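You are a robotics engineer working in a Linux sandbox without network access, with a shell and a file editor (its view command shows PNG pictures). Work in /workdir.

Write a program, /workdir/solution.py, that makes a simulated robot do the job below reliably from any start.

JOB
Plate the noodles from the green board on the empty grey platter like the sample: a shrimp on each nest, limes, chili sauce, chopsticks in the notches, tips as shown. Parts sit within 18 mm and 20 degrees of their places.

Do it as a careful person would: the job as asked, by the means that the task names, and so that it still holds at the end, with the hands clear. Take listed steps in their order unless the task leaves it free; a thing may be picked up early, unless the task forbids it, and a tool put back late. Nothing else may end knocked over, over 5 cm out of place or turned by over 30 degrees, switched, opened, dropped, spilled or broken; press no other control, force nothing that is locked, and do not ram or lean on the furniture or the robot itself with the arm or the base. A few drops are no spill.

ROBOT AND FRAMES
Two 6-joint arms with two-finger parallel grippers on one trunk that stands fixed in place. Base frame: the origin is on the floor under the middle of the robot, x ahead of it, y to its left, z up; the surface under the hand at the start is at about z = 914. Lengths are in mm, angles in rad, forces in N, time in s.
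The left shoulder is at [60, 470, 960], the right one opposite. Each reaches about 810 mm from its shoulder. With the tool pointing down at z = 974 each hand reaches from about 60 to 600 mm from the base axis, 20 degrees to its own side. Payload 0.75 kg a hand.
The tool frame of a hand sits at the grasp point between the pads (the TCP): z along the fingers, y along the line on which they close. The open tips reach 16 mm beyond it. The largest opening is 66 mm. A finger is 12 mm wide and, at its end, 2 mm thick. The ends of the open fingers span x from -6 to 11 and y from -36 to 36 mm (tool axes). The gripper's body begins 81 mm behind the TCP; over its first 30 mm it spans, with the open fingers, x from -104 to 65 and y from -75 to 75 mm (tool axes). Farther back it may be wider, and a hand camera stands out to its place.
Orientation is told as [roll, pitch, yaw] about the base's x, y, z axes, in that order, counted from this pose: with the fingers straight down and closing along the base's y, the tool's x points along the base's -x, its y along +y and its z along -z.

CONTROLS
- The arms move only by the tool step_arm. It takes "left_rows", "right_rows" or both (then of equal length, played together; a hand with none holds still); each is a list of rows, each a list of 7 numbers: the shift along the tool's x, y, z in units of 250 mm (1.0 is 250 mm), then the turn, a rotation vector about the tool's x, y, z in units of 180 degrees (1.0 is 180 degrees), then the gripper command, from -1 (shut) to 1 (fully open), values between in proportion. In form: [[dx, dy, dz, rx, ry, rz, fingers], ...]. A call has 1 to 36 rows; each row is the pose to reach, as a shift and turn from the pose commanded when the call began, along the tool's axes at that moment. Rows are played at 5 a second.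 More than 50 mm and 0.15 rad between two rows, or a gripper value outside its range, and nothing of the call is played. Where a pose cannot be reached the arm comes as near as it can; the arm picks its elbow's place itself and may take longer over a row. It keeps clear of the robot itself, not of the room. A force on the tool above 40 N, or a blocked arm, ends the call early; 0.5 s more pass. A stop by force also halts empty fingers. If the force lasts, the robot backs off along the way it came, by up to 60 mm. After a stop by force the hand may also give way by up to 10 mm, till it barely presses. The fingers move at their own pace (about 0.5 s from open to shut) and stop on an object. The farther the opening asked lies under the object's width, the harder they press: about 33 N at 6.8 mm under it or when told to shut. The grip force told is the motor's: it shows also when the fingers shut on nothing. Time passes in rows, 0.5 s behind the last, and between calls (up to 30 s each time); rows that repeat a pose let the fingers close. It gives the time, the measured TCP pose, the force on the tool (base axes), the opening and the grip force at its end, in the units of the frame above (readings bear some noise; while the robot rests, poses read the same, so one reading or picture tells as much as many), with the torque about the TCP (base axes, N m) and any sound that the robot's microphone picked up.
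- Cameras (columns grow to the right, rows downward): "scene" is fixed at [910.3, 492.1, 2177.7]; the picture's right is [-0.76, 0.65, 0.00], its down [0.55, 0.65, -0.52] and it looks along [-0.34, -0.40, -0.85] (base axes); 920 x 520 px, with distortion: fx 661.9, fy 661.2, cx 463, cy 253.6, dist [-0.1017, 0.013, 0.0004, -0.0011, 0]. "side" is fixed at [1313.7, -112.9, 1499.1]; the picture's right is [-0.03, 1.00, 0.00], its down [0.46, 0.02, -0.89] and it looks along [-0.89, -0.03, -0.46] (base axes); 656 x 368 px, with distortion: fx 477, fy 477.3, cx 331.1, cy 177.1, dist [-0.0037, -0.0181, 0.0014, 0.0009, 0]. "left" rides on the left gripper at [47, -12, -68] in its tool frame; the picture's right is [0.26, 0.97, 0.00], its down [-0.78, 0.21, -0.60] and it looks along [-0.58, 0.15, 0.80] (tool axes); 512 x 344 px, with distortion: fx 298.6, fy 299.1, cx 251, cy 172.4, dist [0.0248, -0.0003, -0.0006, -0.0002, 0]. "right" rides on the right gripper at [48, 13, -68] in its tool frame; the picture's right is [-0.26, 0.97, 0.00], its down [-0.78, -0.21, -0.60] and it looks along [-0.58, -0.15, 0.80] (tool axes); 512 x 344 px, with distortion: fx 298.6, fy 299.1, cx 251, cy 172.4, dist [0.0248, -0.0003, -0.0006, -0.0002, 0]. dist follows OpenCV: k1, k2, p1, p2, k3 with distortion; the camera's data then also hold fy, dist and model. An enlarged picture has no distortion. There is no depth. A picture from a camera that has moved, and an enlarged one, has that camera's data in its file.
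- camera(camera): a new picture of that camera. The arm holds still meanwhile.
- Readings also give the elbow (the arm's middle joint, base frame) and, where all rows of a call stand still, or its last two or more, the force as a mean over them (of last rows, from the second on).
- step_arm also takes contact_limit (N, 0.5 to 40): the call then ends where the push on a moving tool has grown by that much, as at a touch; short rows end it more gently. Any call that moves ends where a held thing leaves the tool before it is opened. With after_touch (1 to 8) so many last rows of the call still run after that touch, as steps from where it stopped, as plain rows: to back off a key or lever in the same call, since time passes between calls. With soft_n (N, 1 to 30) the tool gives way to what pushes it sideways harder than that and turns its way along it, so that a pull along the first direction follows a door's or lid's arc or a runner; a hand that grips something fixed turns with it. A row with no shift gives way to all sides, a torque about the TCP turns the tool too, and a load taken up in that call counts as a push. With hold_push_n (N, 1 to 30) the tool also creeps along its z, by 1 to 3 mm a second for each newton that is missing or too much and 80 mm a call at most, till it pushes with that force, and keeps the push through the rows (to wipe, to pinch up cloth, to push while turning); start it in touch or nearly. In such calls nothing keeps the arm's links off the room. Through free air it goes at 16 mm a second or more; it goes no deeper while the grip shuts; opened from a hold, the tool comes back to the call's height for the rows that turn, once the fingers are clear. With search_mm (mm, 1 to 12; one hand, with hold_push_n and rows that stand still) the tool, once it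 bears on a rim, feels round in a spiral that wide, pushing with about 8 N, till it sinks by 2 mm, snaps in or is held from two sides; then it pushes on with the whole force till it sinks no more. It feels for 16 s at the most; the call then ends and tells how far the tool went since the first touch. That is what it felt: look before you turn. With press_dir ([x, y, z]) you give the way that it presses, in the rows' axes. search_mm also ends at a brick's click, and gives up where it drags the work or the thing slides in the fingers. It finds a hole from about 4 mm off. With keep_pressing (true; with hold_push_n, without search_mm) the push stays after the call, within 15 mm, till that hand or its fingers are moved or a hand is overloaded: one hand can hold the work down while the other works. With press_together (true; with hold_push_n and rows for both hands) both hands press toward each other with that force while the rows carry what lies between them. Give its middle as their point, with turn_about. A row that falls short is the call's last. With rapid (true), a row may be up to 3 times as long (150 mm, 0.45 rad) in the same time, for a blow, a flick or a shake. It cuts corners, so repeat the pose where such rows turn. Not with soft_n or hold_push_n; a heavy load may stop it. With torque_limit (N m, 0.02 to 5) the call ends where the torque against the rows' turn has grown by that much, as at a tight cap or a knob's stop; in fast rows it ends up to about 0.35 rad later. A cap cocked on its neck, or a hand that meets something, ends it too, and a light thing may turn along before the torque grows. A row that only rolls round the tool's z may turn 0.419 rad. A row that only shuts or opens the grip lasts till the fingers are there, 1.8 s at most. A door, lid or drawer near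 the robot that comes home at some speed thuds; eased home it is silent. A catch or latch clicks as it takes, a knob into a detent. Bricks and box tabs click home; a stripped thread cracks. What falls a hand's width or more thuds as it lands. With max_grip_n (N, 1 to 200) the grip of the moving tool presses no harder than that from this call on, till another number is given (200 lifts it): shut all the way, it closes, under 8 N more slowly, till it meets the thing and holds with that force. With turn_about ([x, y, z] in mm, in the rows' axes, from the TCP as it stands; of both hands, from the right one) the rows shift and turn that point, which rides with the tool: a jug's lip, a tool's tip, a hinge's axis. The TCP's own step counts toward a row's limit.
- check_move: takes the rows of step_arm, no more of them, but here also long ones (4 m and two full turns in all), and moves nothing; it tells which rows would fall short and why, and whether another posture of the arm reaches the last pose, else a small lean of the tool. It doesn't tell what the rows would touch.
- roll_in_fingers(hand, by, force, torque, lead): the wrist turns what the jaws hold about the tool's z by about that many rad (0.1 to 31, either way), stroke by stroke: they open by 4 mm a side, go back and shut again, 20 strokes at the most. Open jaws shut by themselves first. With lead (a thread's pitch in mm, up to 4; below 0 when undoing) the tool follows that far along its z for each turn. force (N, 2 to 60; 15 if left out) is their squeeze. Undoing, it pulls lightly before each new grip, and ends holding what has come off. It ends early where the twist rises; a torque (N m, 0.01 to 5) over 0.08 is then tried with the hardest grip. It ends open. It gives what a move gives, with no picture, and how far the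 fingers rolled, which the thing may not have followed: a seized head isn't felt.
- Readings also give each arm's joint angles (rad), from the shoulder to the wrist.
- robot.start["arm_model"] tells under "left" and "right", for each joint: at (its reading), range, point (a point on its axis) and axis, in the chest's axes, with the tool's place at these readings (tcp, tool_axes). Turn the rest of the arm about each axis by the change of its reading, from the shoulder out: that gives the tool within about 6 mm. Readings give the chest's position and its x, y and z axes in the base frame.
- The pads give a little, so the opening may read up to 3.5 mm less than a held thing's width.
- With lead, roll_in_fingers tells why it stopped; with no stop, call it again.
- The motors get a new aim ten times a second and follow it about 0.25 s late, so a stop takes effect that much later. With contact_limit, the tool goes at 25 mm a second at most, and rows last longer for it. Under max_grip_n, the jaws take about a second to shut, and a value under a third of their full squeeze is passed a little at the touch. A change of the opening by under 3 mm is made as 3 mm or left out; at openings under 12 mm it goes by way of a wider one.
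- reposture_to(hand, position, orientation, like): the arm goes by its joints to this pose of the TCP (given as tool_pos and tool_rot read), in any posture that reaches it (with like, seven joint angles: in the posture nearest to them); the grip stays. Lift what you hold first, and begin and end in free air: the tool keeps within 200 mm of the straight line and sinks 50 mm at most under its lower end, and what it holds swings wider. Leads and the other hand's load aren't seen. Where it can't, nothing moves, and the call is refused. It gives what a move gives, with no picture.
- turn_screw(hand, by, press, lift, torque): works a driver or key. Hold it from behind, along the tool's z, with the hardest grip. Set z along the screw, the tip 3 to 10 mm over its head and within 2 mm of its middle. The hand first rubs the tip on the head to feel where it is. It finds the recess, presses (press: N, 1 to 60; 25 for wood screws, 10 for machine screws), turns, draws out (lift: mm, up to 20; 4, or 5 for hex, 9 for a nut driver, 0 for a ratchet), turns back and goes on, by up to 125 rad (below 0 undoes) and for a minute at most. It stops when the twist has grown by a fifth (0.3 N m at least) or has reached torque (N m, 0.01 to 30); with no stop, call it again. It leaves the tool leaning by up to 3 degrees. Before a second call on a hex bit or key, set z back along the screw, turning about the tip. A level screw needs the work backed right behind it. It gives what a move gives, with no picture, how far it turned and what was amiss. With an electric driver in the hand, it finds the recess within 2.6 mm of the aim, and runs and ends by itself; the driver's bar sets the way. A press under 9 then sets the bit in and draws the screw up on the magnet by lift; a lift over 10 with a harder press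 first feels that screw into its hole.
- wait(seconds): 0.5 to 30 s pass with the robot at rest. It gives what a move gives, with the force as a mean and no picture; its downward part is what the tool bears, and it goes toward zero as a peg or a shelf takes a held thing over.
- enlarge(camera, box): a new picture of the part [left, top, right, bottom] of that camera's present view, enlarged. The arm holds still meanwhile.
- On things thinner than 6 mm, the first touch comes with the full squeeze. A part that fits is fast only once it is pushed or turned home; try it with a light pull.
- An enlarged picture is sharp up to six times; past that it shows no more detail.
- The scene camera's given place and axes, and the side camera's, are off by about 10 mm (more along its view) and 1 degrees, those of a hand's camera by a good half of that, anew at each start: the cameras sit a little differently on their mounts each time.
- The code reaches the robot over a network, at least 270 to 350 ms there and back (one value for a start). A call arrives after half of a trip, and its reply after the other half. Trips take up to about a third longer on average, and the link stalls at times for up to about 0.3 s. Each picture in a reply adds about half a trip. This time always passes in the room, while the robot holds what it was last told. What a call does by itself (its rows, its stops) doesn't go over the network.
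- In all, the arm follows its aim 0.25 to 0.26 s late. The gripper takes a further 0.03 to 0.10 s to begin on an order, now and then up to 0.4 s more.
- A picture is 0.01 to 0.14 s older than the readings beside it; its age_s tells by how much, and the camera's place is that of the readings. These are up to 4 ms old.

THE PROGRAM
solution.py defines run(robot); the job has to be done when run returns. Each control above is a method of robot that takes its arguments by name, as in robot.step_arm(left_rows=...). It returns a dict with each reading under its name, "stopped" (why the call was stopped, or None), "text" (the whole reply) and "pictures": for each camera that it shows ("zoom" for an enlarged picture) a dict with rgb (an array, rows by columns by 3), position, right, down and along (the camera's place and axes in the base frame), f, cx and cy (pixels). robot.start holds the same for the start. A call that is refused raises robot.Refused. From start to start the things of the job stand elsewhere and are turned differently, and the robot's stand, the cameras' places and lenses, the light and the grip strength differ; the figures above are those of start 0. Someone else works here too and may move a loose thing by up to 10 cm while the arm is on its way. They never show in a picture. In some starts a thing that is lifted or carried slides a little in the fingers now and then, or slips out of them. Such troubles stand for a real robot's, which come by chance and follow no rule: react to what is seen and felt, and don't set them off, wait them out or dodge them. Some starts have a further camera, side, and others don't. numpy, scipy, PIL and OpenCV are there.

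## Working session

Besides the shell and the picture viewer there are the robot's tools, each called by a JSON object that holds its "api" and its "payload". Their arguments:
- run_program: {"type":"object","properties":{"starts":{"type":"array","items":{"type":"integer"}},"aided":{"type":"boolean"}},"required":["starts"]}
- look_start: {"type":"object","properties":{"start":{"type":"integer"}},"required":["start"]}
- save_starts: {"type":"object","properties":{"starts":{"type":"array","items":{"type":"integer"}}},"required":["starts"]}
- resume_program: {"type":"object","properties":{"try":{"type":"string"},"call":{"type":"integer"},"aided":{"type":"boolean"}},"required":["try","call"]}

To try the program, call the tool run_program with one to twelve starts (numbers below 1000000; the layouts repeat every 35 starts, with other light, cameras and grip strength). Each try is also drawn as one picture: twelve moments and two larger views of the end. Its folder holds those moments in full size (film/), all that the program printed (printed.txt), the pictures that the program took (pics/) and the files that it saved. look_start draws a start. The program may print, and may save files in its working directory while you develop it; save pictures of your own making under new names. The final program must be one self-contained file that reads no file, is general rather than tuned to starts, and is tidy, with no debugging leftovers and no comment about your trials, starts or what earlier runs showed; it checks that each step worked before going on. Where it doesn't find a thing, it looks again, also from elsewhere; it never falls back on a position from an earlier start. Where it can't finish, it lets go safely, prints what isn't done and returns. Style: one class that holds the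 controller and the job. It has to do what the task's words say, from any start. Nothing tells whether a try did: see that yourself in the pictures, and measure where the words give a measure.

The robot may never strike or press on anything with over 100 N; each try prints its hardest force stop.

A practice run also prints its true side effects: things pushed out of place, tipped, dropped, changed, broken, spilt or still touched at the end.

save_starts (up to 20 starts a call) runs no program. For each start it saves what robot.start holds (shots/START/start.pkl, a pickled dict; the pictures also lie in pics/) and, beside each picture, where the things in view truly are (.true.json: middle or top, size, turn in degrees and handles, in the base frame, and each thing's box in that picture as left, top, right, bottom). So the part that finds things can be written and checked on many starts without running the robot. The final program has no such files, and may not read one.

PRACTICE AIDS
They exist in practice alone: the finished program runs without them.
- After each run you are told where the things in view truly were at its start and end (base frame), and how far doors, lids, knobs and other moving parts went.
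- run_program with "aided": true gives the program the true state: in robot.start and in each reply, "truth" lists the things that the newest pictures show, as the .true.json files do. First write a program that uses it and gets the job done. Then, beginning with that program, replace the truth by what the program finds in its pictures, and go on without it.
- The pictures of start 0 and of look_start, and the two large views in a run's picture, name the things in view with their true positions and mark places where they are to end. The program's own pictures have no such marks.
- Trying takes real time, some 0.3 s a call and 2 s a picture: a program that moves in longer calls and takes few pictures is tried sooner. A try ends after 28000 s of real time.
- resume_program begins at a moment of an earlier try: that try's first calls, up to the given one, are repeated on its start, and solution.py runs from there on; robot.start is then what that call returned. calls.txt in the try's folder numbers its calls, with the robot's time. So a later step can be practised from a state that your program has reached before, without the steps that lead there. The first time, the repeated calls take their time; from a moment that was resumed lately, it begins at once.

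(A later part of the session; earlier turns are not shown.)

```bash
cd /workdir; cat src/a_base.py src/a_grip.py
```

```text
"""Plate noodle nests, shrimps, limes, chili sauce and chopsticks like the sample.

The outlines of the platter, the board and the fingers calibrate the cameras and the arms. Then the
program repeats one round until every place is filled: survey the counter, plan a grip for the next
part, check the part with the hand's camera, carry it over (by way of a free spot where one grip or
one arm does not do) and look at the result. Lengths are in mm and angles in rad.
"""
from itertools import product
from types import SimpleNamespace as Record

import cv2
import numpy as np
from scipy.linalg import null_space
from scipy.spatial import ConvexHull
from scipy.spatial.transform import Rotation

# ------------------------------------------------------------------------------------------ geometry
# Poses are 4 x 4 matrices. These helpers also take stacks of them.

X, Y, Z = np.eye(3)
DOWN = np.diag([-1.0, 1.0, -1.0])


def turn(vector):
    vector = np.asarray(vector, float)
    return Rotation.from_rotvec(vector.reshape(-1, 3)).as_matrix().reshape(*vector.shape, 3)


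def about(axis, angle):
    return turn(np.multiply.outer(angle, axis))


def pose(rotation=np.eye(3), position=np.zeros(3)):
    result = np.zeros(np.broadcast_shapes(np.shape(rotation)[:-2], np.shape(position)[:-1]) + (4, 4))
    result[..., :3, :3], result[..., :3, 3], result[..., 3, 3] = rotation, position, 1
    return result


def inverse(frame):
    back = frame[..., :3, :3].swapaxes(-1, -2)
    return pose(back, -(back @ frame[..., :3, 3:])[..., 0])


def transform(frame, points):
    return points @ frame[..., :3, :3].swapaxes(-1, -2) + frame[..., None, :3, 3]


def twist(step):
    """The pose that six numbers give: a shift and a rotation vector."""
    return pose(turn(step[..., 3:]), step[..., :3])


def difference(start, end):
    """The twist that leads from one pose to another, in the axes of the first."""
    change = inverse(start) @ end
    vectors = Rotation.from_matrix(change[..., :3, :3].reshape(-1, 3, 3)).as_rotvec()
    return np.concatenate([change[..., :3, 3], vectors.reshape(*change.shape[:-2], 3)], -1)


def shifted(frame, shift):
    return pose(frame[..., :3, :3], frame[..., :3, 3] + shift)


def heading(frame):
    return np.arctan2(frame[..., 1, 0] - frame[..., 0, 1], frame[..., 0, 0] + frame[..., 1, 1])


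def lean(frame):
    return np.arccos(np.clip(frame[..., 2, 2], -1, 1))


def wrapped(angle):
    return (angle + np.pi) % (2 * np.pi) - np.pi


def grid(*axes):
    return np.stack(np.meshgrid(*axes, indexing='ij'), -1).reshape(-1, len(axes)).astype(float)


def unit(vectors):
    return vectors / np.linalg.norm(vectors, axis=-1, keepdims=True)


def lookup(image, pixels, mode=cv2.INTER_LINEAR):
    """The image's values at an array of (column, row) pairs."""
    flat = np.atleast_2d(pixels.reshape(-1, *pixels.shape[-2:])).astype(np.float32)
    values = cv2.remap(image, flat, None, mode, borderMode=cv2.BORDER_REPLICATE)
    return values.reshape(pixels.shape[:-1] + image.shape[2:])


# ------------------------------------------------------------------------------------------ the arms

SIDE = {'left': -1, 'right': 1}
UPPER_ARM, FOREARM, HAND = np.array([60.0, 0.0, 300.0]), 300.0, 199.7
JOINT_RANGE = np.array([[-2.0, -1.7, 0.46, -2.0, 0.2, -2.9], [2.0, 1.15, 3.0, 2.0, 2.1, 2.9]])  # for grips
JOINT_STOPS = np.array([[-3.0, -1.78, 0.3, -3.0, 0.1, -3.02], [3.0, 1.2, 3.08, 3.0, 2.17, 3.02]])  # for the way there
STRETCH = 601.0  # farthest that the wrist is taken from the shoulder
JOINT_SCATTER = np.radians([0.08, 0.13, 0.22, 0.09, 0.2, 0.14])  # of the places at which the joints come to rest
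MIDDLE = pose(position=np.array([400, 0, 950]))  # errors of the commanded pose are twists about this point
AIM_SPREAD, AIM_DRIFT = (np.diag(np.repeat(deviations, 3) ** 2) for deviations in ((7, 0.02), (0.4, 1e-4)))


def shoulder(hand):
    return np.array([60.0, -470.0 * SIDE[hand], 960.0])


def tool_of(hand, joints):
    """Forward kinematics. All joints turn about +z or +y here, on both arms."""
    frame = pose(position=shoulder(hand))
    links = (0 * Z, 0 * Z, UPPER_ARM, FOREARM * Z, 0 * Z, 0 * Z)
    for k, (axis, link) in enumerate(zip((Z, Y, Y, Z, Y, Z), links)):
        frame = frame @ pose(about(axis, joints[..., k]), link)
    return frame @ pose(position=HAND * Z)


def wrist_of(hand, tool):
    return tool[..., :3, 3] - HAND * tool[..., :3, 2] - shoulder(hand)


def joints_of(hand, tool):
    """Inverse kinematics, elbow up."""
    wrist, upper = wrist_of(hand, tool), np.linalg.norm(UPPER_ARM)
    span = np.clip(np.linalg.norm(wrist, axis=-1), 20, upper + FOREARM - 0.01)
    bearing = np.arctan2(wrist[..., 1], wrist[..., 0])
    rise = np.arctan2(wrist[..., 2], np.hypot(wrist[..., 0], wrist[..., 1]))
    rise = rise + np.arccos((upper ** 2 + span ** 2 - FOREARM ** 2) / (2 * upper * span))
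    bend = np.arccos((span ** 2 - upper ** 2 - FOREARM ** 2) / (2 * upper * FOREARM))
    lift, pitch = np.arctan2(UPPER_ARM[2], UPPER_ARM[0]) - rise, np.pi / 2 - rise + bend
    rest = about(Y, -pitch) @ about(Z, -bearing) @ tool[..., :3, :3]
    return np.stack([bearing, lift, pitch - lift, np.arctan2(rest[..., 1, 2], rest[..., 0, 2]), lean(rest),
                     np.arctan2(rest[..., 2, 1], -rest[..., 2, 0])], -1)


def slack(hand, joints):
    """How far each joint sags under the arm's weight, and how far friction holds it off that place."""
    out = np.hypot(*wrist_of(hand, tool_of(hand, joints))[:2]) / 1000 - 0.5
    return (np.radians([0, 1.25 + 2.52 * out, 0.48, 0, 0.06, 0]),
            np.radians([0.14, max(0.83 + 1.81 * out, 0.2), 0.35, 0.11, 0.15, 0.15]))


def in_rows(hand, start, end):
    """The way between two sets of joint angles, in steps that are short enough for a row."""
    for count in range(1, 200):
        joints = np.linspace(start, end, count + 1)
        steps = difference(tool_of(hand, joints[:-1]), tool_of(hand, joints[1:]))
        if (np.linalg.norm(steps.reshape(-1, 2, 3), axis=2) < (47, 0.14)).all():
            break
    return joints[1:]


# ------------------------------------------------------------------------------------------ shapes


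def solid(pieces, spacing, part=lambda points, normals: np.zeros(len(points), int)):
    """A shape made of convex pieces, with evenly spread points on its surface, each in a part of it."""
    hulls, rng, samples = [ConvexHull(piece) for piece in pieces], np.random.default_rng(0), []
    for hull in hulls:
        corners = hull.points[hull.simplices]
        areas = np.linalg.norm(np.cross(corners[:, 1] - corners[:, 0], corners[:, 2] - corners[:, 0]), axis=1)
        faces = rng.choice(len(areas), int(20 * hull.area / spacing ** 2) + 1, p=areas / areas.sum())
        points = np.einsum('nk,nkd->nd', rng.dirichlet(np.ones(3), len(faces)), corners[faces])
        depth = np.min([(points @ other.equations[:, :3].T + other.equations[:, 3]).max(1) for other in hulls], 0)
        samples.append(np.c_[points, hull.equations[faces, :3]][depth > -0.1])
    samples = np.vstack(samples)
    cells = np.c_[np.round(samples[:, :3] / spacing), np.round(samples[:, 3:] * 0.75)]
    _, cell, counts = np.unique(cells, axis=0, return_inverse=True, return_counts=True)
    means = np.stack([np.bincount(cell.ravel(), column) for column in samples.T], 1) / counts[:, None]
    points, normals = means[counts > 2, :3], unit(means[counts > 2, 3:])
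    corners = np.vstack([hull.points[hull.vertices] for hull in hulls])
    corners = corners[np.unique(np.round(corners / spacing * 1.5), axis=0, return_index=True)[1]]
    return Record(pieces=pieces, planes=[hull.equations for hull in hulls], points=points, normals=normals,
                  areas=counts[counts > 2] * spacing ** 2 / 20, parts=part(points, normals),
                  skin=np.vstack([points, corners]))


def lathe(radii, heights):
    angles = np.linspace(0, 2 * np.pi, 28, endpoint=False)
    return np.vstack([np.c_[r * np.cos(angles), r * np.sin(angles), 0 * angles + z] for r, z in zip(radii, heights)])


def ball(x, y, z, radius):
    return lathe(radius * np.sin(np.linspace(0.2, 2.94, 8)), radius * np.cos(np.linspace(0.2, 2.94, 8)))[::2] + (x, y, z)


def lime_shape():
    """A 60 degree wedge that lies on a cut face, with its edge along x and its skin toward +y."""
    along, across = grid(np.linspace(0, np.pi, 17), np.linspace(0, np.pi / 3, 6)).T
    points = np.c_[27 * np.cos(along), 24.4 * np.sin(along) * np.cos(across), 24.4 * np.sin(along) * np.sin(across)]
    return solid([points - (0, 12.3, 10.4)], 3.5, lambda points, normals: (normals[:, 1] > 0.05).astype(int))


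def shrimp_shape():
    """A curl that is open toward -y, with its head at +x."""
    joints = [ball(*row) for row in ((15.5, 2.3, 1, 8), (9.6, 8.8, 1, 8.8), (1.3, 12, 1, 8.7), (-8.7, 9.8, 0.8, 7.7),
                                     (-14.2, 3.3, 0.5, 7.2), (-16, -4, 0.5, 5.5), (-14.2, -12.4, 0.5, 3.8))]
    tail = np.vstack([ball(-12.7, -14, 0.7, 4.7), ball(-11.4, -19.6, 0.7, 3.3), ball(-6.4, -12.2, 1, 2.4)])
    return solid([np.vstack(pair) for pair in zip(joints, joints[1:])] + [tail], 3.5,
                 lambda points, normals: (points[:, 1] < -11).astype(int))


def stick_shape():
    """A square chopstick along y, with its bare tip at +y."""
    lengths = np.linspace(-110, 110, 23)
    halves = np.interp(lengths, (-110, 60, 110), (4.1, 3.3, 2.4))
    return solid([np.vstack([grid((-h, h), (y,), (-h, h)) for y, h in zip(lengths, halves)])], 4,
                 lambda points, normals: (points[:, 1] > 60).astype(int))


def board_shape():
    rounding = ball(0, 0, 0, 3.5)
    return solid([np.vstack([rounding + corner for corner in grid((-167, 167), (-121.7, 121.7), (3.5, 6.5))])], 40)


COUNTER = 914.0
FINGER = np.vstack([grid((-2.1, 7.8), (0, 1.8), (16,)), grid((-25, 24), (6.3,), (-48,)), grid((-13, 20.6), (29.8,), (-48,))])
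FINGERS = {side: solid([FINGER * (1, side, 1)], 5) for side in (1, -1)}
TRAYS = {'platter': solid([grid((-160.2, 160.2), (-85, 85), (16.8, 17))], 40), 'board': board_shape()}
TRAY_SIZE = {'platter': (320, 170), 'board': (340, 250)}
PLATTER_FLOOR, PLATTER_RIM, BOARD_TOP, NOTCHES = 6.0, 18.0, 10.0, (108.0, 134.0)

# Each kind of part: its number, its shape about its middle, half its height, whether it is round, and for
# each part of its surface how well each colour speaks for it.
KINDS = {
    'nest': Record(count=3, half=15, round=True, looks=[{'nest': 1, 'shrimp': 0.35, 'flesh': 0.3}],
                   shape=solid([lathe((24.3, 27.9, 28.7, 28.3, 26, 23.9), (-15, -11, -4, 4, 11, 15))], 5)),
    'shrimp': Record(count=3, half=7, round=False, shape=shrimp_shape(),
                     looks=[{'shrimp': 1, 'red': 0.5, 'nest': 0.15}, {'red': 2, 'shrimp': 0.2}]),
    'lime': Record(count=2, half=10.4, round=False, shape=lime_shape(),
                   looks=[{'flesh': 1, 'skin': 0.5}, {'skin': 1, 'flesh': 0.55}]),
    'dish': Record(count=1, half=11, round=True, looks=[{'blue': 1, 'red': 0.3}, {'red': 1, 'blue': 0.8}],
                   shape=solid([lathe((20.6, 24.8, 25.6, 26.5), (-11, -8, -1, 11))], 5,
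                               lambda points, normals: (normals[:, 2] > 0.9).astype(int))),
    'stick': Record(count=2, half=4, round=False, shape=stick_shape(),
                    looks=[{'red': 1, 'shrimp': 0.2}, {'shrimp': 0.9, 'nest': 0.7, 'counter': 0.4}]),
}
LIME_MIDDLE = pose(position=np.array([0, 12.3, 10.4]))
LIME_FLIP = inverse(LIME_MIDDLE) @ pose(about(about(X, np.pi / 6) @ Y, np.pi)) @ LIME_MIDDLE  # onto its other cut face
for _name, _kind in KINDS.items():
    _spin = 0.001 if _kind.round else 1
    _kind.play = np.array([5, 5, 0, 0.05, 0, 0.04] if _name == 'stick' else [5, 5, 0, 0.25, 0.25, 0.3 * _spin])
    _kind.doubt = np.array([2, 3, 2, 0.025, 0.005, 0.025] if _name == 'stick' else [2, 2, 2, 0.09, 0.09, 0.09 * _spin])

# ------------------------------------------------------------------------------------------ pictures

# A pixel's features are log(R/G), log(G/B) and log(G), all relative to the counter's, and the log of its
# texture. Each colour is a sum of Gaussians: weight, means, deviations, correlation of the first two.
COLOURS = (
    ('counter', 2.28, (0.00, 0.00, 0.00, -4.46), (0.013, 0.026, 0.10, 0.32), 0.56),
    ('counter', 0.69, (-0.01, -0.05, -0.01, -3.91), (0.035, 0.076, 0.21, 0.72), 0.91),
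    ('counter', 0.80, (0.07, 0.05, -0.35, -4.10), (0.060, 0.080, 0.35, 0.50), 0.60),
    ('board', 1.97, (-0.40, -0.16, -0.54, -3.86), (0.031, 0.031, 0.16, 0.47), 0.00),
    ('board', 0.30, (-0.38, -0.14, -0.90, -3.50), (0.070, 0.060, 0.30, 0.70), 0.00),
    ('platter', 1.43, (-0.19, -0.38, -0.20, -4.31), (0.011, 0.021, 0.14, 0.35), 0.31),
    ('platter', 0.57, (-0.18, -0.36, -0.49, -3.33), (0.020, 0.044, 0.27, 0.70), 0.71),
    ('robot', 0.99, (-0.08, -0.21, -1.52, -3.36), (0.047, 0.082, 0.27, 0.62), 0.75),
    ('nest', 0.72, (0.02, 0.31, -0.07, -2.59), (0.038, 0.136, 0.19, 0.52), 0.70),
    ('nest', 0.27, (0.00, 0.33, -0.35, -1.75), (0.100, 0.200, 0.31, 0.47), 0.50),
    ('shrimp', 0.53, (0.07, 0.12, 0.05, -2.14), (0.053, 0.073, 0.17, 0.52), 0.70),
    ('shrimp', 0.46, (0.18, 0.20, -0.46, -1.45), (0.120, 0.137, 0.32, 0.42), 0.71),
    ('skin', 0.50, (-0.57, 0.72, -0.36, -2.38), (0.071, 0.190, 0.23, 0.66), -0.37),
    ('flesh', 0.50, (-0.27, 0.29, -0.03, -2.69), (0.064, 0.179, 0.22, 0.94), -0.07),
    ('blue', 0.22, (-0.31, -0.48, -0.50, -1.17), (0.096, 0.090, 0.27, 0.47), 0.39),
    ('blue', 0.28, (-0.57, -0.48, -0.73, -2.49), (0.156, 0.062, 0.21, 0.80), 0.49),
    ('red', 0.71, (0.50, -0.11, -0.68, -1.46), (0.185, 0.166, 0.29, 0.76), 0.41),
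    ('red', 0.29, (0.81, -0.15, -1.41, -0.88), (0.163, 0.089, 0.36, 0.59), 0.34),
    ('red', 0.12, (0.18, -0.32, -0.15, -3.20), (0.130, 0.045, 0.35, 1.00), 0.40),
)
SURFACES = {'counter': (0, 0, 0), 'board': (-0.40, -0.16, -0.52), 'platter': (-0.19, -0.38, -0.22)}
NEUTRAL = 0.4  # evidence that speaks neither for a part nor against it


def rays_of(view, pixels):
    return np.concatenate([(pixels - view.centre) / view.f, np.ones_like(pixels[..., :1])], -1)


def project(view, points):
    """Pixels of points that are given in the camera's frame."""
    return points[..., :2] / np.maximum(points[..., 2:], 1e-3) * view.f + view.centre


def white_balance(features, white):
    """The counter's colour: the offset that best explains these pixels as counter, board or platter."""
    offsets = features[:, None, :3] - np.array(list(SURFACES.values()))
    for width in (0.12, 0.08, 0.05, 0.04, 0.03, 0.03):
        weights = np.exp(-0.5 * (((offsets - white) / (width, width, 0.3)) ** 2).sum(-1))
        white = (np.einsum('nk,nkc->c', weights, offsets) + 5 * white) / (weights.sum() + 5)
    return white


def develop(picture, white):
    """A picture without distortion, with its features and the chance of each colour at each pixel."""
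    rgb, f, centre = picture['rgb'], picture['f'], np.array([picture['cx'], picture['cy']])
    height, width = rgb.shape[:2]
    lens, ideal = ([[f, 0, centre[0]], [0, fy, centre[1]], [0, 0, 1]] for fy in (picture.get('fy', f), f))
< truncated lines 295-346 >
...= side.astype(int)
        points.append(corners[side] + share[:, None] * sides[side])
        normals.append(across[side] * np.sign((across[side] * (points[-1] - piece.mean(0))).sum(1))[:, None])
    points, normals = np.vstack(points), unit(np.vstack(normals) @ placed[:2, :3].T)
    seen = transform(placed, points)
    if len(shape.pieces) > 1:
        hidden = hidden | silhouette(view, shape, placed)
    covered = lookup(hidden.view(np.uint8), project(view, seen) + 2 * normals, cv2.INTER_NEAREST)
    keep = (seen[:, 2] > 10) & (covered == 0)
    return points[keep], normals[keep]


def find_edges(view, evidence, pixels, normals, reach, band):
    """Along each normal, the offset to the colour step where the evidence ends, and how clear that is (0 to 1)."""
    offsets = np.arange(-reach - band - 2, reach + band + 3)
    lines, at = pixels[:, None] + offsets[:, None] * normals[:, None], np.arange(band + 2, len(offsets) - band - 2)
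    colour, sums = lookup(view.colour, lines), np.cumsum(lookup(evidence, lines), 1)
    step = np.linalg.norm(colour[:, at + 1] + colour[:, at + 2] - colour[:, at - 1] - colour[:, at - 2], axis=2) / 2
    ending = (sums[:, at - 2] - sums[:, at - 2 - band] - sums[:, at + 1 + band] + sums[:, at + 1]) / band
    peak = np.pad((step[:, 1:-1] >= step[:, :-2]) & (step[:, 1:-1] > step[:, 2:]), ((0, 0), (1, 1)))
    peak &= lookup(view.hidden.view(np.uint8), lines[:, at], cv2.INTER_NEAREST) == 0
    clear = peak * np.minimum(step / 0.15, 1) * np.clip(1.5 * ending, 0.1, 1)
    best = ((clear + 0.2 * peak * step) * np.exp(-(offsets[at] / reach) ** 2)).argmax(1).clip(1, len(at) - 2)
    before, top, after = (step[np.arange(len(best)), best + k] for k in (-1, 0, 1))
    fine = np.clip(0.5 * (before - after) / np.minimum(before - 2 * top + after, -1e-6), -1, 1)
    return offsets[at][best] + fine, clear[np.arange(len(best)), best]


def fit_outlines(sights, mean, spread, reaches):
    """Update a Gaussian estimate so that shapes lie on their outlines in pictures. Gives its new mean and covariance.

    A sight has a view, a shape, its evidence picture, a mask of what hides it, a spacing, and place: the shape's
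    pose in the camera's frame for a state. It gets share: how much of its outline was found (nan if none is in view).
    """
    state, prior = mean.copy(), np.linalg.inv(spread)
    slopes = [difference(sight.place(mean), sight.place(mean + 1e-5 * np.eye(len(mean)))) / 1e-5 for sight in sights]
    for reach in reaches:
        information, pull = prior.copy(), prior @ (mean - state)
        for sight, slope in zip(sights, slopes):
            view, placed, sight.share = sight.view, sight.place(state), np.nan
            points, normals = outline(view, sight.shape, placed, sight.hidden, sight.spacing)
            if len(points) < 8:
                continue
            seen = transform(placed, points)
            scale = view.f / seen[:, 2]
            pixel_reach = int(np.clip(reach * np.median(scale), 3, 90))
            offsets, clear = find_edges(view, sight.evidence, project(view, seen), normals, pixel_reach,
                                        int(np.clip(2 * np.median(scale), 2, 6)))
            push = np.c_[normals, -(normals * seen[:, :2]).sum(1) / seen[:, 2]] @ placed[:3, :3] * scale[:, None]
            jacobian = np.c_[push, np.cross(points, push)] @ slope.T
            noise = max(pixel_reach / 3, 0.9)
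            weights = clear / (1 + (offsets / noise) ** 2)
            sight.share = np.mean(weights > 0.25)
            sight.debug = points, normals, offsets / scale, clear
            weights = weights / noise ** 2 / max(3, len(points) / 25)
            information += jacobian.T @ (weights[:, None] * jacobian)
            pull += jacobian.T @ (weights * offsets)
        state += np.linalg.solve(information, pull)
    return state, np.linalg.inv(information)


def evidence_for(view, kind, hidden):
    """One picture for each part of the kind's surface."""
    layers = np.dstack([sum(gain * view.chance[name] for name, gain in look.items()) for look in KINDS[kind].looks])
    layers[hidden] = NEUTRAL
    return layers


def agreement(view, kind, evidence, placed):
    """For poses in the camera's frame: the area (square pixels) that speaks for the part, and its whole area."""
    shape = KINDS[kind].shape
    seen = transform(placed.astype(np.float32), shape.points.astype(np.float32))
    facing = -np.einsum('...d,...d', seen, shape.normals @ placed[..., :3, :3].swapaxes(-1, -2))
    areas = np.maximum(facing, 0) * shape.areas * view.f ** 2 / np.maximum(seen[..., 2], 50) ** 3
    found = lookup(evidence, project(view, seen))[..., np.arange(len(shape.parts)), shape.parts]
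    return (areas * (found - NEUTRAL)).sum(-1), areas.sum(-1)


def climb(judge, starts, spread, rounds, rng):
    """Random search from each start; gives the results, best first. judge gives corrected poses and their values."""
    best, top = judge(starts)
    for k in range(rounds):
        steps = rng.normal(size=(len(best), 40, 6)) * rng.uniform(0, 1.4, (len(best), 40, 6)) * spread * 0.78 ** k
        tried, values = judge(pose(best[:, None, :3, :3] @ turn(steps[..., 3:]), best[:, None, :3, 3] + steps[..., :3]))
        rows, winners = np.arange(len(best)), values.argmax(1)
        better = values[rows, winners] > top
        best[better], top[better] = tried[rows, winners][better], values[rows, winners][better]
    return best[np.argsort(-top)]


# ------------------------------------------------------------------------------------------ the counter from above

MAP_ORIGIN, MAP_SIZE = np.array([200.0, -480.0]), (600, 1180)  # one pixel is one mm
COUNTER_DEPTH = 425.0  # from the front edge to the stove
SURROUNDINGS = 120.0  # height allowed for the sample, the stove and what else stands round the work


def relief(name):
    """Heights of a tray over the counter, in a picture about its middle with two pixels to the mm."""
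    u, v = np.meshgrid(np.arange(-360, 361) / 2, np.arange(-270, 271) / 2)
    length, width = TRAY_SIZE[name]
    if name == 'board':
        rests = (np.abs(np.abs(u + 40) - 65) < 6) & (np.abs(v + 73) < 37)
        heights = np.where(rests, BOARD_TOP + 14, BOARD_TOP)
    else:
        notch = np.clip(PLATTER_RIM + 2 * (np.abs(u[..., None] - NOTCHES).min(-1) - 6.5), PLATTER_RIM - 4, PLATTER_RIM)
        heights = np.where((np.abs(u) < length / 2 - 6) & (np.abs(v) < width / 2 - 6), PLATTER_FLOOR, notch)
    return np.where((np.abs(u) <= length / 2) & (np.abs(v) <= width / 2), heights, 0).astype(np.float32)


RELIEFS = {name: relief(name) for name in TRAYS}


def height_at(heights, points):
    return lookup(heights, points[..., :2] - MAP_ORIGIN, cv2.INTER_NEAREST)


def lowered(shape, poses, heights):
    """The poses moved up or down until the shape just touches the ground."""
    points = transform(poses, shape.skin)
    return shifted(poses, (height_at(heights, points) - points[..., 2]).max(-1)[..., None] * Z)


def wobble(shape, poses, heights):
    """How far a shape that touches the ground would sink by tipping over a little."""
    points = transform(poses, shape.skin)
    gaps, arms = points[..., 2] - height_at(heights, points), 0.15 * (points - poses[..., None, :3, 3])
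    sinks = [(gaps - arms @ way).min(-1) for way in about(Z, np.arange(8) * np.pi / 4) @ X]
    return np.maximum(np.max(sinks, 0), 0)


def levelled(shape, frame, heights):
    """The pose in which a shape lies level on the ground, at this place and heading."""
    return lowered(shape, pose(about(Z, heading(frame)), frame[:3, 3]), heights)


def with_things(heights, things, margin=0):
    """The height map with these things standing on it, each wider by a margin."""
    pieces = [transform(thing.pose, piece) for thing in things for piece in KINDS[thing.kind].shape.pieces]
    tops = np.zeros_like(heights)
    for points in sorted(pieces, key=lambda points: points[:, 2].max()):
        hull, top = cv2.convexHull(np.round(points[:, :2] - MAP_ORIGIN).astype(np.int32)), float(points[:, 2].max())
        cv2.polylines(cv2.fillConvexPoly(tops, hull, top), [hull], True, top, max(2 * margin, 1))
    return np.maximum(heights, tops)


def grown(heights, margin):
    """The height map with all that stands out made wider by a margin."""
    square = cv2.dilate(heights, np.ones((margin // 2 * 2 + 1,) * 2, np.uint8))
    return cv2.dilate(square, cv2.getStructuringElement(cv2.MORPH_CROSS, (3, 3)), iterations=margin - margin // 2)


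def from_above(view, image, height, step):
    """A picture laid on the map at a height (one number, or a map with that step)."""
    spots = grid(np.arange(0, MAP_SIZE[1], step), np.arange(0, MAP_SIZE[0], step))[:, ::-1] + MAP_ORIGIN
    spots = spots.reshape(-1, len(range(0, MAP_SIZE[0], step)), 2)
    points = np.dstack([spots, np.broadcast_to(height, spots.shape[:2])])
    return lookup(image, project(view, transform(inverse(view.pose), points))), spots


# ------------------------------------------------------------------------------------------ grips and places

OPEN, TIP = 66.0, np.array([2.85, 0.0, 16.0])
FLOOR_GAP = 1.2  # the fingers as modelled touch a surface from this far


def finger_points():
    """Points on the finger on the +y side, with y counted from the face of its tip."""
    sections = []
    for back in (0, 3, 6, 10, 14, 19, 25, 32, 40, 50, 64, 78):
        low, high, inner, outer = (np.interp(back, (0, 64), ends) for ends in ((-2.1, -25), (7.8, 25), (0, 6.3), (1.8, 30)))
        sections.append(grid(np.linspace(low, high, 3), (inner, outer), (16 - back,)))
    return np.vstack(sections)


FINGER_POINTS = finger_points()
BODY_POINTS = np.vstack([grid((-25, 0, 25), np.linspace(-75, 75, 9), (-76, -100)), grid((45, 65), (-27, -9, 9, 27), (-76, -105)),
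                         grid(np.linspace(-120, -40, 5), (-22, 0, 22), (-97, -140))])


def fingers_at(tools, openings, points=FINGER_POINTS):
    """The points of both fingers for stacks of tool poses and openings."""
    aside = tools[..., None, :3, 1] * np.asarray(openings)[..., None, None] / 2
    return np.concatenate([transform(tools, points * (1, side, 1)) + side * aside for side in (1, -1)], -2)


def grip_table(kind, *groups):
    """The ways to hold a part, as tool poses in its frame, from groups of sites, tilts and variants.

    A site is the point between the pads, the bearing of the closing line from y, the width there and a cost. The
    tool tilts about the closing line. A variant is how far the tips reach past the site, how high they stay over
    the part's underside at least, how far the closing line sways from level, and a cost. Angles are in degrees.
    The variants of one grip make a family.
    """
    families = [(*site, flip, tilt, variants) for sites, tilts, variants in groups
                for site, flip, tilt in product(sites, (0, 180), tilts)]
    rows = np.array([(*family[:-1], *variant, k) for k, family in enumerate(families) for variant in family[-1]])
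    bearing, width, site_cost, flip, tilt, depth, least, sway, variant_cost, family = rows[:, 3:].T
    axes = about(Z, np.radians(bearing)) @ about(X, np.radians(sway)) @ about(Y, np.radians(tilt))
    tools = pose(axes @ DOWN @ about(Z, np.radians(flip)), rows[:, :3]) @ pose(position=np.outer(depth, Z) - TIP)
    shape, openings = KINDS[kind].shape, np.minimum(width + 12, OPEN)
    height = fingers_at(tools, openings)[..., 2].min(1) - shape.skin[:, 2].min()
    tools = shifted(tools, np.outer(np.maximum(least - height, 0), Z))
    points = fingers_at(tools, openings, FINGER_POINTS[:42])
    gaps = np.min([(points @ planes[:, :3].T + planes[:, 3]).max(-1) for planes in shape.planes], (0, 2))
    table = dict(tools=tools, widths=width, openings=openings, costs=site_cost + variant_cost, families=family,
                 heights=np.maximum(height, least))
    return Record(**{name: column[gaps > 1.5] for name, column in table.items()})


def leeway(kind, yaws=(0,), rolls=(0,), drops=(0,)):
    """How far from its resting pose a part may be let go: turned about its z, rolled about its y, and raised."""
    yaw, roll, drop = grid(yaws, rolls, drops).T
    skin, turns = KINDS[kind].shape.skin, pose(about(Z, np.radians(yaw)) @ about(Y, np.radians(roll)))
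    rise = skin[:, 2].min() - transform(turns, skin)[..., 2].min(-1)
    costs = (0 if KINDS[kind].round else yaw / 9) ** 2 + (roll / (25 if kind == 'stick' else 12)) ** 2 + drop / 5
    return Record(poses=shifted(turns, np.outer(rise + drop, Z)), costs=costs)


TILTS = np.arange(-48, 49, 8)
GRIPS = {
    'nest': grip_table('nest', ([(0, 0, -2, 0, 57, 0)], TILTS, [(7, 3, 0, 0), (3, 3, 0, 0.6)])),
    'dish': grip_table('dish', ([(0, 0, 1, 0, 51.5, 0)], TILTS, [(7, 3, 0, 0), (3, 3, 0, 0.6)])),
    # A slippery wedge holds only at its very bottom. On level ground the tips have to touch the ground: across
    # it, with the finger at its skin a little lower, or from end to end. Where it overhangs they go under it.
    'lime': grip_table(
        'lime',
        *(([(np.interp(tilt, (-10, 0, 8, 16, 24), (8.5, 8, 4, 1, -0.5)), 1, -15, 0, 21.5, max(tilt - 16, 0) / 14)], [tilt],
           [(0, 1.3, -8, 0)]) for tilt in TILTS),
        ([(0, -1, -15, 90, 52, 0.2)], TILTS[TILTS <= 0], [(0, 1.3, 0, 0)]),
        ([(0, -1.5, -15, 90, 52, 1)], [8], [(0, 1.3, 0, 0)]),
        ([(0, -9, -15, 90, 52, 1)], TILTS[TILTS >= 32], [(0, 1.3, 0, 0)]),
        ([(x, 0, -20, 0, 23, 0.2 + abs(x) / 30) for x in (-11, -6, 0, 6, 11)] + [(0, -3, -20, 90, 52, 0.4)], TILTS,
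         [(0, -4, 0, 0), (0, -2.5, 0, 0.6)])),
    'shrimp': grip_table('shrimp', ([(1, 2.8, 1, 88, 44, 0), (1, -0.6, 1, 101, 44, 0.1), (3.5, 6, 1, 73, 41, 0.5),
                                     (-1.7, 3.2, 1, 117, 43, 0.3)], TILTS,
                                    [(7, 2, 0, 0), (7, 3.5, 0, 1), (7, 1.3, -4, 1.5), (7, 1.3, 4, 1.5)])),
    'stick': grip_table('stick', ([(0, y, 0, 90, 7.4, cost) for y, cost in ((-10, 0), (-35, 0.5), (15, 0.5), (-55, 1.5))],
                                  TILTS, [(5, -9, 0, 0), (2, -9, 0, 0.2), (2, 1.3, 0, 0.5)])),
}
GRIP_FORCE = {'nest': 4, 'shrimp': 4.5, 'lime': 12, 'dish': 12, 'stick': 25}
AS_IT_LIES = {name: leeway(name, range(-180, 180, 12) if kind.round else (0,)) for name, kind in KINDS.items()}
FOR_A_WHILE = {**AS_IT_LIES, 'lime': leeway('lime', drops=(0, 5.5))}
LEEWAY = {**AS_IT_LIES, 'shrimp': leeway('shrimp', (-10, -5, 0, 5, 10), range(-33, 34, 11)),
          'lime': leeway('lime', (-7, 0, 7), drops=(0, 5.5)), 'stick': leeway('stick', rolls=range(-30, 31, 10))}

# The sample, in the platter's frame (x toward the notches), in the order of the task: kind, x, y and turn in degrees.
SAMPLE = (*(('nest', x, 35.5, 0) for x in (31, -42.5, -116)), *(('shrimp', x, 36.5, 20) for x in (31, -42.5, -116)),
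          ('lime', -40.5, -42, 0), ('lime', -112.5, -42, 0), ('dish', 40, -41, 0), *(('stick', x, -3.5, 0) for x in NOTCHES))
```

```bash
cd /workdir; cat src/b_see.py
```

```text
# The calibration is one vector. Each entry: its prior deviations.
CALIBRATION = {
    'scene': (12, 12, 20, 0.018, 0.018, 0.018),
    'platter': (25, 25, 0.08), 'board': (25, 25, 0.08),
    **{(hand, 'joints'): (0.012, 0.004, 0.005, 0.045, 0.035, 0.05) for hand in SIDE},
    **{(hand, 'base'): (5, 4, 1) for hand in SIDE},
    **{(hand, 'tool'): (0.8, 0.5, 0.5) for hand in SIDE},
    **{(hand, 'eye'): (4, 4, 7, 0.006, 0.006, 0.006) for hand in SIDE},
    **{(camera, 'shake'): (0.4, 0.4, 0.4, 0.002, 0.002, 0.002) for camera in ('scene', *SIDE)},
}
SLOT = {name: slice(end - len(CALIBRATION[name]), end)
        for name, end in zip(CALIBRATION, np.cumsum([len(entry) for entry in CALIBRATION.values()]))}
RELAY_COST, SHOVE_COST = 2.0, 7.0


class Plater:
    """The controller and the job."""

    def __init__(self, robot):
        self.robot, self.readings, self.rng = robot, robot.start, np.random.default_rng(0)
        self.spread = np.diag(np.concatenate(list(CALIBRATION.values())) ** 2.0)
        self.state = np.zeros(len(self.spread))
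        self.white = {camera: np.array([0.2, 0.35, 5.0]) for camera in ('scene', *SIDE)}
        self.mount = {hand: inverse(self.read_tool(hand)) @ develop(robot.start['pictures'][hand], self.white[hand]).told
                      for hand in SIDE}
        self.scene_mount = develop(robot.start['pictures']['scene'], self.white['scene']).told
        self.aim = {hand: joints_of(hand, self.read_tool(hand)) for hand in SIDE}
        self.grip, self.aim_spread = dict.fromkeys(SIDE, 1.0), dict.fromkeys(SIDE, AIM_SPREAD)
        self.things, self.held, self.failed_grips, self.tries = [], None, [], dict.fromkeys(KINDS, 0)
        self.front_edge, self.notch_vote = (0, 0, 230), 0.0
        self.map_ground()

    # -------------------------------------------------------------------------------------- where things are

    def read_tool(self, hand):
        axes = Rotation.from_euler('xyz', self.readings[hand + '_tool_rot']).as_matrix() @ DOWN
        return pose(axes, self.readings[hand + '_tool_pos'])

    def true_tool(self, hand, joints, state):
        tool = tool_of(hand, joints + state[..., SLOT[hand, 'joints']]) @ self.flange(hand, state)
        return shifted(tool, state[..., SLOT[hand, 'base']])

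    @staticmethod
    def flange(hand, state):
        return pose(position=state[..., SLOT[hand, 'tool']]) @ twist(state[..., SLOT[hand, 'shake']])

    def tool(self, hand):
        """Where the tool truly is."""
        return self.true_tool(hand, joints_of(hand, self.read_tool(hand)), self.state)

    def joints_for(self, hand, tool):
        """The joint readings at which the tool is truly at this pose."""
        tool = shifted(tool, -self.state[SLOT[hand, 'base']]) @ inverse(self.flange(hand, self.state))
        return joints_of(hand, tool) - self.state[SLOT[hand, 'joints']]

    def eye(self, hand, state):
        return self.mount[hand] @ twist(state[..., SLOT[hand, 'eye']])

    def camera(self, view, state):
        if view.name == 'scene':
            return view.told @ twist(state[..., SLOT['scene']] + state[..., SLOT['scene', 'shake']])
        joints = joints_of(view.name, view.told @ inverse(self.mount[view.name]))
        return self.true_tool(view.name, joints, state) @ self.eye(view.name, state)

    def tray(self, name, state=None):
        place = (self.state if state is None else state)[..., SLOT[name]]
        return pose(about(Z, place[..., 2]), place * (1, 1, 0) + COUNTER * Z)

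    def nearest_tray(self, thing):
        return min(TRAYS, key=lambda name: (np.abs((inverse(self.tray(name)) @ thing.pose)[:2, 3]) - np.array(TRAY_SIZE[name]) / 2).max())

    def forget(self, name, value=0.0):
        slot = SLOT[name]
        self.state[slot], self.spread[slot], self.spread[:, slot] = value, 0, 0
        self.spread[slot, slot] = np.diag(np.square(CALIBRATION[name]))

    def map_ground(self):
        self.ground = np.full(MAP_SIZE[::-1], COUNTER, np.float32)
        for name, heights in RELIEFS.items():
            back = 2 * (inverse(self.tray(name)) @ pose(position=np.append(MAP_ORIGIN, 0)))[:2, [0, 1, 3]]
            back[:, 2] += np.array(heights.shape[::-1]) // 2
            laid = cv2.warpAffine(heights, back, MAP_SIZE, flags=cv2.INTER_NEAREST | cv2.WARP_INVERSE_MAP)
            self.ground = np.maximum(self.ground, COUNTER + laid)
        x, y = np.meshgrid(*(np.arange(size, dtype=np.float32) + origin for size, origin in zip(MAP_SIZE, MAP_ORIGIN)))
        inland = x - np.polyval(self.front_edge, y)
        sample = transform(self.tray('platter'), TRAYS['platter'].pieces[0])[:, 1].min() - 15
        vacant = np.minimum(COUNTER_DEPTH - inland, y - sample)
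        self.room = np.minimum(inland, vacant).astype(np.float32)
        self.wider_ground = {margin: grown(self.ground, margin) for margin in (2, 6, 14)}
        self.wider_ground[14][vacant < -20] = COUNTER + SURROUNDINGS

    def others(self, thing):
        return [other for other in self.things if other is not thing]

    def knows(self, thing):
        return any(other is thing for other in self.things)

    def missing(self):
        known = [thing.kind for thing in self.things + [self.held] * bool(self.held)]
        return [name for name, kind in KINDS.items() if known.count(name) < kind.count]

    def support(self, kind):
        """The height map that a part of this kind can lie on."""
        return with_things(self.ground, [thing for thing in self.things if kind == 'shrimp' and thing.kind == 'nest'])

    # -------------------------------------------------------------------------------------- seeing

    def picture(self, camera, points=None):
        """A new view; of the scene camera enlarged so that it just shows these points."""
        if points is None:
            picture = self.robot.camera(camera=camera)['pictures'][camera]
        else:
            lens = self.robot.start['pictures'][camera]
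            seen = transform(inverse(self.scene_mount @ twist(self.state[SLOT['scene']])), points)
            flat = seen[:, :2] / seen[:, 2:]
            pixels = flat * (1 + lens['dist'][0] * (flat ** 2).sum(1, keepdims=True)) * lens['f'] + (lens['cx'], lens['cy'])
            whole = np.array(lens['rgb'].shape[1::-1])
            size = whole * np.clip((np.ptp(pixels, axis=0) / whole).max(), 1 / 6, 1)
            corner = np.clip((pixels.min(0) + pixels.max(0) - size) / 2, 0, whole - size)
            picture = self.robot.enlarge(camera=camera, box=[int(v) for v in (*corner, *(corner + size))])['pictures']['zoom']
        view = develop(picture, self.white[camera])
        view.name, self.white[camera] = camera, view.white
        self.forget((camera, 'shake'))
        view.pose, view.frame = self.camera(view, self.state), view.hidden
        if camera in SIDE:
            view.opening = self.readings[camera + '_gripper_width']
            self.hide_fingers(view)
        return view

    def finger_sights(self, view):
        dark = np.clip(-4 * view.colour[..., 2] - 1.4, view.chance['robot'], 1)
        return [Record(view=view, shape=shape, evidence=dark, hidden=view.frame, spacing=1,
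                       place=lambda state, y=side * view.opening / 2: inverse(self.eye(view.name, state)) @ pose(position=y * Y))
                for side, shape in FINGERS.items()]

    def hide_fingers(self, view):
        view.hidden = view.frame | (cv2.dilate(view.black.view(np.uint8), np.ones((7, 7), np.uint8)) > 0)
        for sight in self.finger_sights(view):
            view.hidden |= silhouette(view, sight.shape, sight.place(self.state), 4)

    def fit_fingers(self, hand, views):
        """Find the place of a hand's camera on the hand, from the best of several first guesses."""
        fits = []
        for view in views:
            view.hidden = view.frame
        sights = [sight for view in views[::2] for sight in self.finger_sights(view)]
        for guess in grid((-8, 0, 8), (-4, 4), (-9, 9)):
            self.forget((hand, 'eye'), np.append(guess, (0, 0, 0)))
            state, spread = fit_outlines(sights, self.state, self.spread, (12, 10, 8, 6, 4, 3, 2, 1, 0.7))
            fits.append((np.nan_to_num([sight.share for sight in sights]).mean(), state, spread))
        share, self.state, self.spread = max(fits, key=lambda fit: fit[0])
        self.fits = fits
        for view in views:
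            self.hide_fingers(view)
        return share > 0.75

    def find_tray(self, view, name):
        """Find a tray anew, as a rectangle of its colour and size. The sample's platter shows less of the colour."""
        chance, spots = from_above(view, view.chance[name] * ~view.hidden, COUNTER + 12, 4)
        chance[spots[..., 0] < 250] = 0
        old, offsets = self.state[SLOT[name]].copy(), grid(*[np.arange(-240, 241, 4)] * 2)[:, ::-1]
        near = np.linalg.norm(spots - old[:2], axis=-1) < 150 if old.any() else spots[..., 0] < 620
        found = []
        for angle in old[2] + np.radians(np.arange(-90, 90, 2)):
            out = (np.abs(offsets @ about(Z, angle)[:2, :2]) - np.array(TRAY_SIZE[name]) / 2).max(1).reshape(121, 121)
            inside, border, ring = out < 0, (out < 0) & (out > -20), (out > 4) & (out < 24)
            template = (inside / inside.sum() + border / border.sum()) / 2 - ring / ring.sum()
            score = cv2.filter2D(chance, -1, template, borderType=cv2.BORDER_CONSTANT)[near]
            found.append((score.max(), (*spots[near][score.argmax()], angle)))
        score, place = max(found)
        self.score = score
        if score > 0.35:
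            riders = [thing for thing in self.things if self.nearest_tray(thing) == name]
            before = self.tray(name)
            self.forget(name, place)
            for thing in riders:
                thing.pose = self.tray(name) @ inverse(before) @ thing.pose
            self.map_ground()
        return score > 0.35

    def find_front_edge(self, view):
        """Find the gentle curve along which the bright counter begins."""
        curves, y = grid(np.arange(4) * 1e-4, np.arange(-0.21, 0.13, 0.015), np.arange(210, 350, 3)), np.arange(-300, 550, 20)
        points = np.stack(np.broadcast_arrays(curves @ np.vander(y, 3).T, y, COUNTER), -1)
        bright = np.clip(1.3 + 4 * view.colour[..., 2], 0, 1)
        inside, outside = (lookup(bright, project(view, transform(inverse(view.pose), points + step * X))) for step in (4, -4))
        self.front_edge = curves[(inside - outside).mean(1).argmax()]
        self.map_ground()

    def cover(self, view, things, margin=3):
        hidden = view.hidden.copy()
        for thing in things:
            hidden |= silhouette(view, KINDS[thing.kind].shape, inverse(view.pose) @ thing.pose, margin)
        return hidden

    def screen(self, view, frame):
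        """The pixels in which a tray may hide the foot of a thing that lies behind it, at this pose."""
        middle, hidden = frame[:3, 3], np.zeros_like(view.hidden)
        levels = height_at(self.ground, middle + np.outer((0, 10, 20, 25), unit((view.pose[:3, 3] - middle) * (1, 1, 0))))
        for name, shape in TRAYS.items() if levels[0] == COUNTER < levels.max() else ():
            hidden |= silhouette(view, shape, inverse(view.pose) @ self.tray(name)) & (view.chance[name] > 0.3)
        return hidden

    def tray_sights(self, view):
        """The platter is seen by the top of its rim, the board together with its dark sides."""
        hidden = self.cover(view, self.things + [self.held] * bool(self.held))
        evidence = {name: np.exp(-((view.colour[..., :2] - np.float32(SURFACES[name][:2])) ** 2).sum(-1) / 0.013)
                    for name in TRAYS}
        evidence['board'] = np.clip(-5 * view.colour[..., 2] - 1.75, evidence['board'], 1)
        return [Record(name=name, view=view, shape=shape, hidden=hidden, spacing=4, evidence=evidence[name],
                       place=lambda state, name=name: inverse(self.camera(view, state)) @ self.tray(name, state))
                for name, shape in TRAYS.items()]

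    def fit_trays(self, views, reaches):
        """Refine the calibration on the trays' outlines. Gives the sights that do not match."""
        sights = [sight for view in views for sight in self.tray_sights(view)]
        state, spread = fit_outlines(sights, self.state, self.spread, reaches)
        wrong = [sight for sight in sights if sight.share < 0.4]
        self.sights = sights
        if wrong:
            state, spread = fit_outlines([sight for sight in sights if sight.share >= 0.4], self.state, self.spread, reaches)
        for thing in self.things:
            nearest = self.nearest_tray(thing)
            thing.pose = self.tray(nearest, state) @ inverse(self.tray(nearest)) @ thing.pose
        self.state, self.spread = state, spread
        for view in views:
            view.pose = self.camera(view, state)
        self.map_ground()
        return wrong

    def orient_board(self, view):
        """Turn the board's frame so that its rests lie under the red chopsticks."""
        strip = grid(np.arange(-130, 20, 2), np.arange(-105, -40), (BOARD_TOP + 18,))
        placed = inverse(view.pose) @ self.tray('board')
        here, opposite = (lookup(view.chance['red'], project(view, transform(placed, strip * (k, k, 1)))).sum() for k in (1, -1))
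        if opposite > here:
            self.state[SLOT['board']][2] += np.pi
            self.map_ground()

    def weigh_notches(self, view):
        """Add to the vote on which end of the platter has the notches: there the rim's brightness varies."""
        rims = np.array([grid(end * np.arange(96, 147), side * np.array([80.5, 82, 83.5]), (17,))
                         for end in (1, -1) for side in (1, -1)])
        pixels = project(view, transform(inverse(view.pose) @ self.tray('platter'), rims))
        if not lookup(self.cover(view, self.things).view(np.uint8), pixels, cv2.INTER_NEAREST).any():
            light = lookup(view.colour, pixels)[..., 2].reshape(2, 2, -1, 3)
            variation = np.abs(light[:, :, 3:] - light[:, :, :-3]).mean((1, 2, 3))
            self.notch_vote += np.log(variation[0] / variation[1])

    def quality(self, view, thing, hidden):
        """The share of a thing that is in view, and how well that share matches (1 is best)."""
        placed = inverse(view.pose) @ thing.pose
        evidence = evidence_for(view, thing.kind, hidden)
        match, area = agreement(view, thing.kind, evidence, placed)
        evidence[~hidden] = NEUTRAL + 1
        visible = agreement(view, thing.kind, evidence, placed)[0]
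        return visible / area, match / max(visible, 1e-6) / (1 - NEUTRAL)

    def seat(self, thing):
        """Lay a thing level on its support where it cannot be leaning, or hardly is. Gives whether it lies level."""
        shape, heights = KINDS[thing.kind].shape, self.support(thing.kind)
        level = levelled(shape, thing.pose, heights)
        even = np.ptp(height_at(heights, transform(level, shape.skin * (1.1, 1.1, 1)))) < 1
        offset = np.abs((transform(level, shape.skin) - transform(thing.pose, shape.skin))[:, 2]).max()
        if offset < (12 if even else 4):
            thing.pose = level
        return thing.pose is level

    def polish(self, view, thing, hidden):
        """Fit a thing's outline, and rate how well the thing then explains the picture."""
        level = thing is not self.held and self.seat(thing)
        kind, placed = KINDS[thing.kind], inverse(view.pose) @ thing.pose
        evidence = np.minimum(evidence_for(view, thing.kind, view.frame).max(-1), 1)
        sight = Record(view=view, shape=kind.shape, evidence=evidence, hidden=hidden, spacing=2,
                       place=lambda step: placed @ twist(step))
        doubt = kind.doubt * ((1, 1, 0.2, 0.2, 0.2, 1) if level else (1, 1, 0.3, 0.6, 0.6, 1) if thing is self.held else 1)
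        step = fit_outlines([sight], np.zeros(6), np.diag(doubt ** 2), (3, 3, 2, 2, 1.5, 1.2))[0]
        if sight.share > 0.35:
            thing.pose = thing.pose @ twist(step)
            if level:
                self.seat(thing)
        thing.edge, (thing.visible, thing.match) = np.nan_to_num(sight.share), self.quality(view, thing, hidden)
        thing.score = thing.visible * (thing.match + thing.edge - 0.9)
        return thing

    def locate(self, view, kind, starts, hidden):
        """The part that explains the picture best, of those that lie stable near these poses."""
        shape, evidence, heights, back = KINDS[kind].shape, evidence_for(view, kind, hidden), self.support(kind), inverse(view.pose)
        area, fits = agreement(view, kind, evidence, back @ starts)[1].mean() * (1 - NEUTRAL), []

        def judge(poses):
            poses = lowered(shape, poses, heights)
            return poses, agreement(view, kind, evidence, back @ poses)[0] / area - 0.1 * wobble(shape, poses, heights)
        for found in climb(judge, starts, KINDS[kind].play, 11, self.rng)[:4]:
            if kind == 'lime':
                found = min(found, found @ LIME_FLIP, key=lean)
            if kind == 'stick':
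                slid = found @ pose(position=np.outer(np.arange(-30, 31), Y))
                drift = np.linalg.norm(slid[:, None, :3, 3] - starts[:, :3, 3], axis=-1).min(1)
                found = slid[(agreement(view, kind, evidence, back @ slid)[0] / area - 0.002 * drift).argmax()]
            fits.append(self.polish(view, Record(kind=kind, pose=found), hidden))
            fits[-1].score -= 0.05 * wobble(shape, lowered(shape, fits[-1].pose, heights), heights)
        return max(fits, key=lambda fit: fit.score + 0.005 * fit.pose[2, 3] * (kind == 'stick'))

    def in_front(self, view, thing):
        distance = [np.linalg.norm(other.pose[:3, 3] - view.pose[:3, 3]) - 2 * other.pose[2, 3]
                    for other in (thing, *self.things)]
        nearer = [other for other, d in zip(self.things, distance[1:]) if d < distance[0] and other is not thing]
        return nearer + [self.held] * bool(self.held)

    def track(self, view, thing, focus):
        """Drop a thing that is gone, and follow one that has clearly moved or is in focus."""
        hidden, before = self.cover(view, self.in_front(view, thing)) | self.screen(view, thing.pose), thing.pose
        visible, distance = self.quality(view, thing, hidden)[0], np.linalg.norm(before[:3, 3] - view.pose[:3, 3])
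        if visible < (0.12 if focus else 0.3) or not focus and self.quality(view, thing, view.frame)[0] < 0.97:
            return
        best = self.polish(view, Record(kind=thing.kind, pose=before), hidden)
        if best.edge < 0.8 or best.match < 0.85 or lean(best.pose) > 0.05 or thing.kind == 'stick':
            starts = shifted(before, self.rng.normal(0, 4, (4, 3)) * (1, 1, 0)) if thing.kind == 'lime' else before[None]
            found = self.locate(view, thing.kind, starts, hidden)
            best = found if found.score > best.score + 0.03 else best
        old, new = project(view, transform(inverse(view.pose) @ np.array([before, best.pose]), KINDS[thing.kind].shape.skin))
        thing.match, thing.edge = best.match, best.edge
        if best.match < (0.25 if thing.kind == 'nest' else 0.5):
            self.things = self.others(thing)
        elif focus or np.linalg.norm(new - old, axis=1).max() * distance / view.f > 3.5:
            thing.pose = best.pose

    def detect(self, view):
        """Look for the parts that are not known yet."""
        for name in self.missing():
            guesses = None
            for attempt in range(KINDS[name].count + 2):
                others = [thing for thing in self.things if not (name == 'shrimp' and thing.kind == 'nest')]
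                hidden = self.cover(view, others + [self.held] * bool(self.held), 1)
                guesses = guesses or self.guesses(view, name, hidden)
                starts = next(guesses, None) if name in self.missing() else None
                if starts is not None:
                    thing = self.locate(view, name, starts, hidden | self.screen(view, starts[0]))
                    if thing.visible > 0.5 and thing.match > 0.7 and thing.edge > 0.25 and self.quality(view, thing, view.hidden)[0] > 0.9:
                        self.things.append(thing)

    def guesses(self, view, name, hidden):
        """For each likely place of a part, as seen from above, yield starting poses."""
        kind, heights = KINDS[name], self.support(name)[::2, ::2]
        evidence = evidence_for(view, name, hidden)[..., 0] * ~hidden
        if name == 'shrimp':
            evidence += view.chance['red'] * ~hidden
        elif name != 'stick':
            evidence = evidence_for(view, name, hidden).max(-1) * ~hidden
        above, spots = from_above(view, evidence, heights + kind.half, 2)
        above[self.room[::2, ::2] < -10] = 0
        above[np.linalg.norm(spots - view.pose[:2, 3], axis=-1) > view.f / 0.6] = 0
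        angles, size = np.linspace(0, 2 * np.pi, 90 if name == 'stick' else 1, endpoint=False), 57 if name == 'stick' else 16
        responses = []
        for angle in angles:
            points = kind.shape.points[kind.shape.parts == 0] if name == 'stick' else kind.shape.points
            template = np.zeros((2 * size + 1,) * 2, np.float32)
            hull = cv2.convexHull(np.round((points @ about(Z, angle).T)[:, :2] / 2 + size).astype(np.int32))
            cv2.fillConvexPoly(template, hull, 1)
            responses.append(cv2.filter2D(above, -1, template / template.sum(), borderType=cv2.BORDER_CONSTANT))
        response, angle_at = np.max(responses, 0), angles[np.argmax(responses, 0)]
        while response.max() > 0.3:
            at = np.unravel_index(response.argmax(), response.shape)
            spot, angle = np.append(spots[at], heights[at] + kind.half), angle_at[at]
            local = (spots - spots[at]) @ about(Z, angle)[:2, :2]
            response[np.linalg.norm(local / ((12, 130) if name == 'stick' else 36), axis=-1) < 1] = 0
            if name == 'stick':
                sight = (view.pose[:3, 3] - spot) / (view.pose[2, 3] - spot[2])
                yield np.array([pose(about(Z, angle + back * np.pi), spot - 50 * back * about(Z, angle)[:, 1] + rise * sight)
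                                for back, rise in product((0, 1), (0, 14))])
            else:
                yield pose(about(Z, np.linspace(0, 2 * np.pi, 2 if kind.round else 8, endpoint=False)), spot)

    def misplaced_trays(self, view):
        """Refine the calibration on a view. Gives the names of the trays that it does not show in their places."""
        for name in TRAYS:
            self.spread[SLOT[name], SLOT[name]] += np.diag(np.square([0.4, 0.4, 0.002]))
        return [sight.name for sight in self.fit_trays([view], (4, 3, 2, 1.5))]
```

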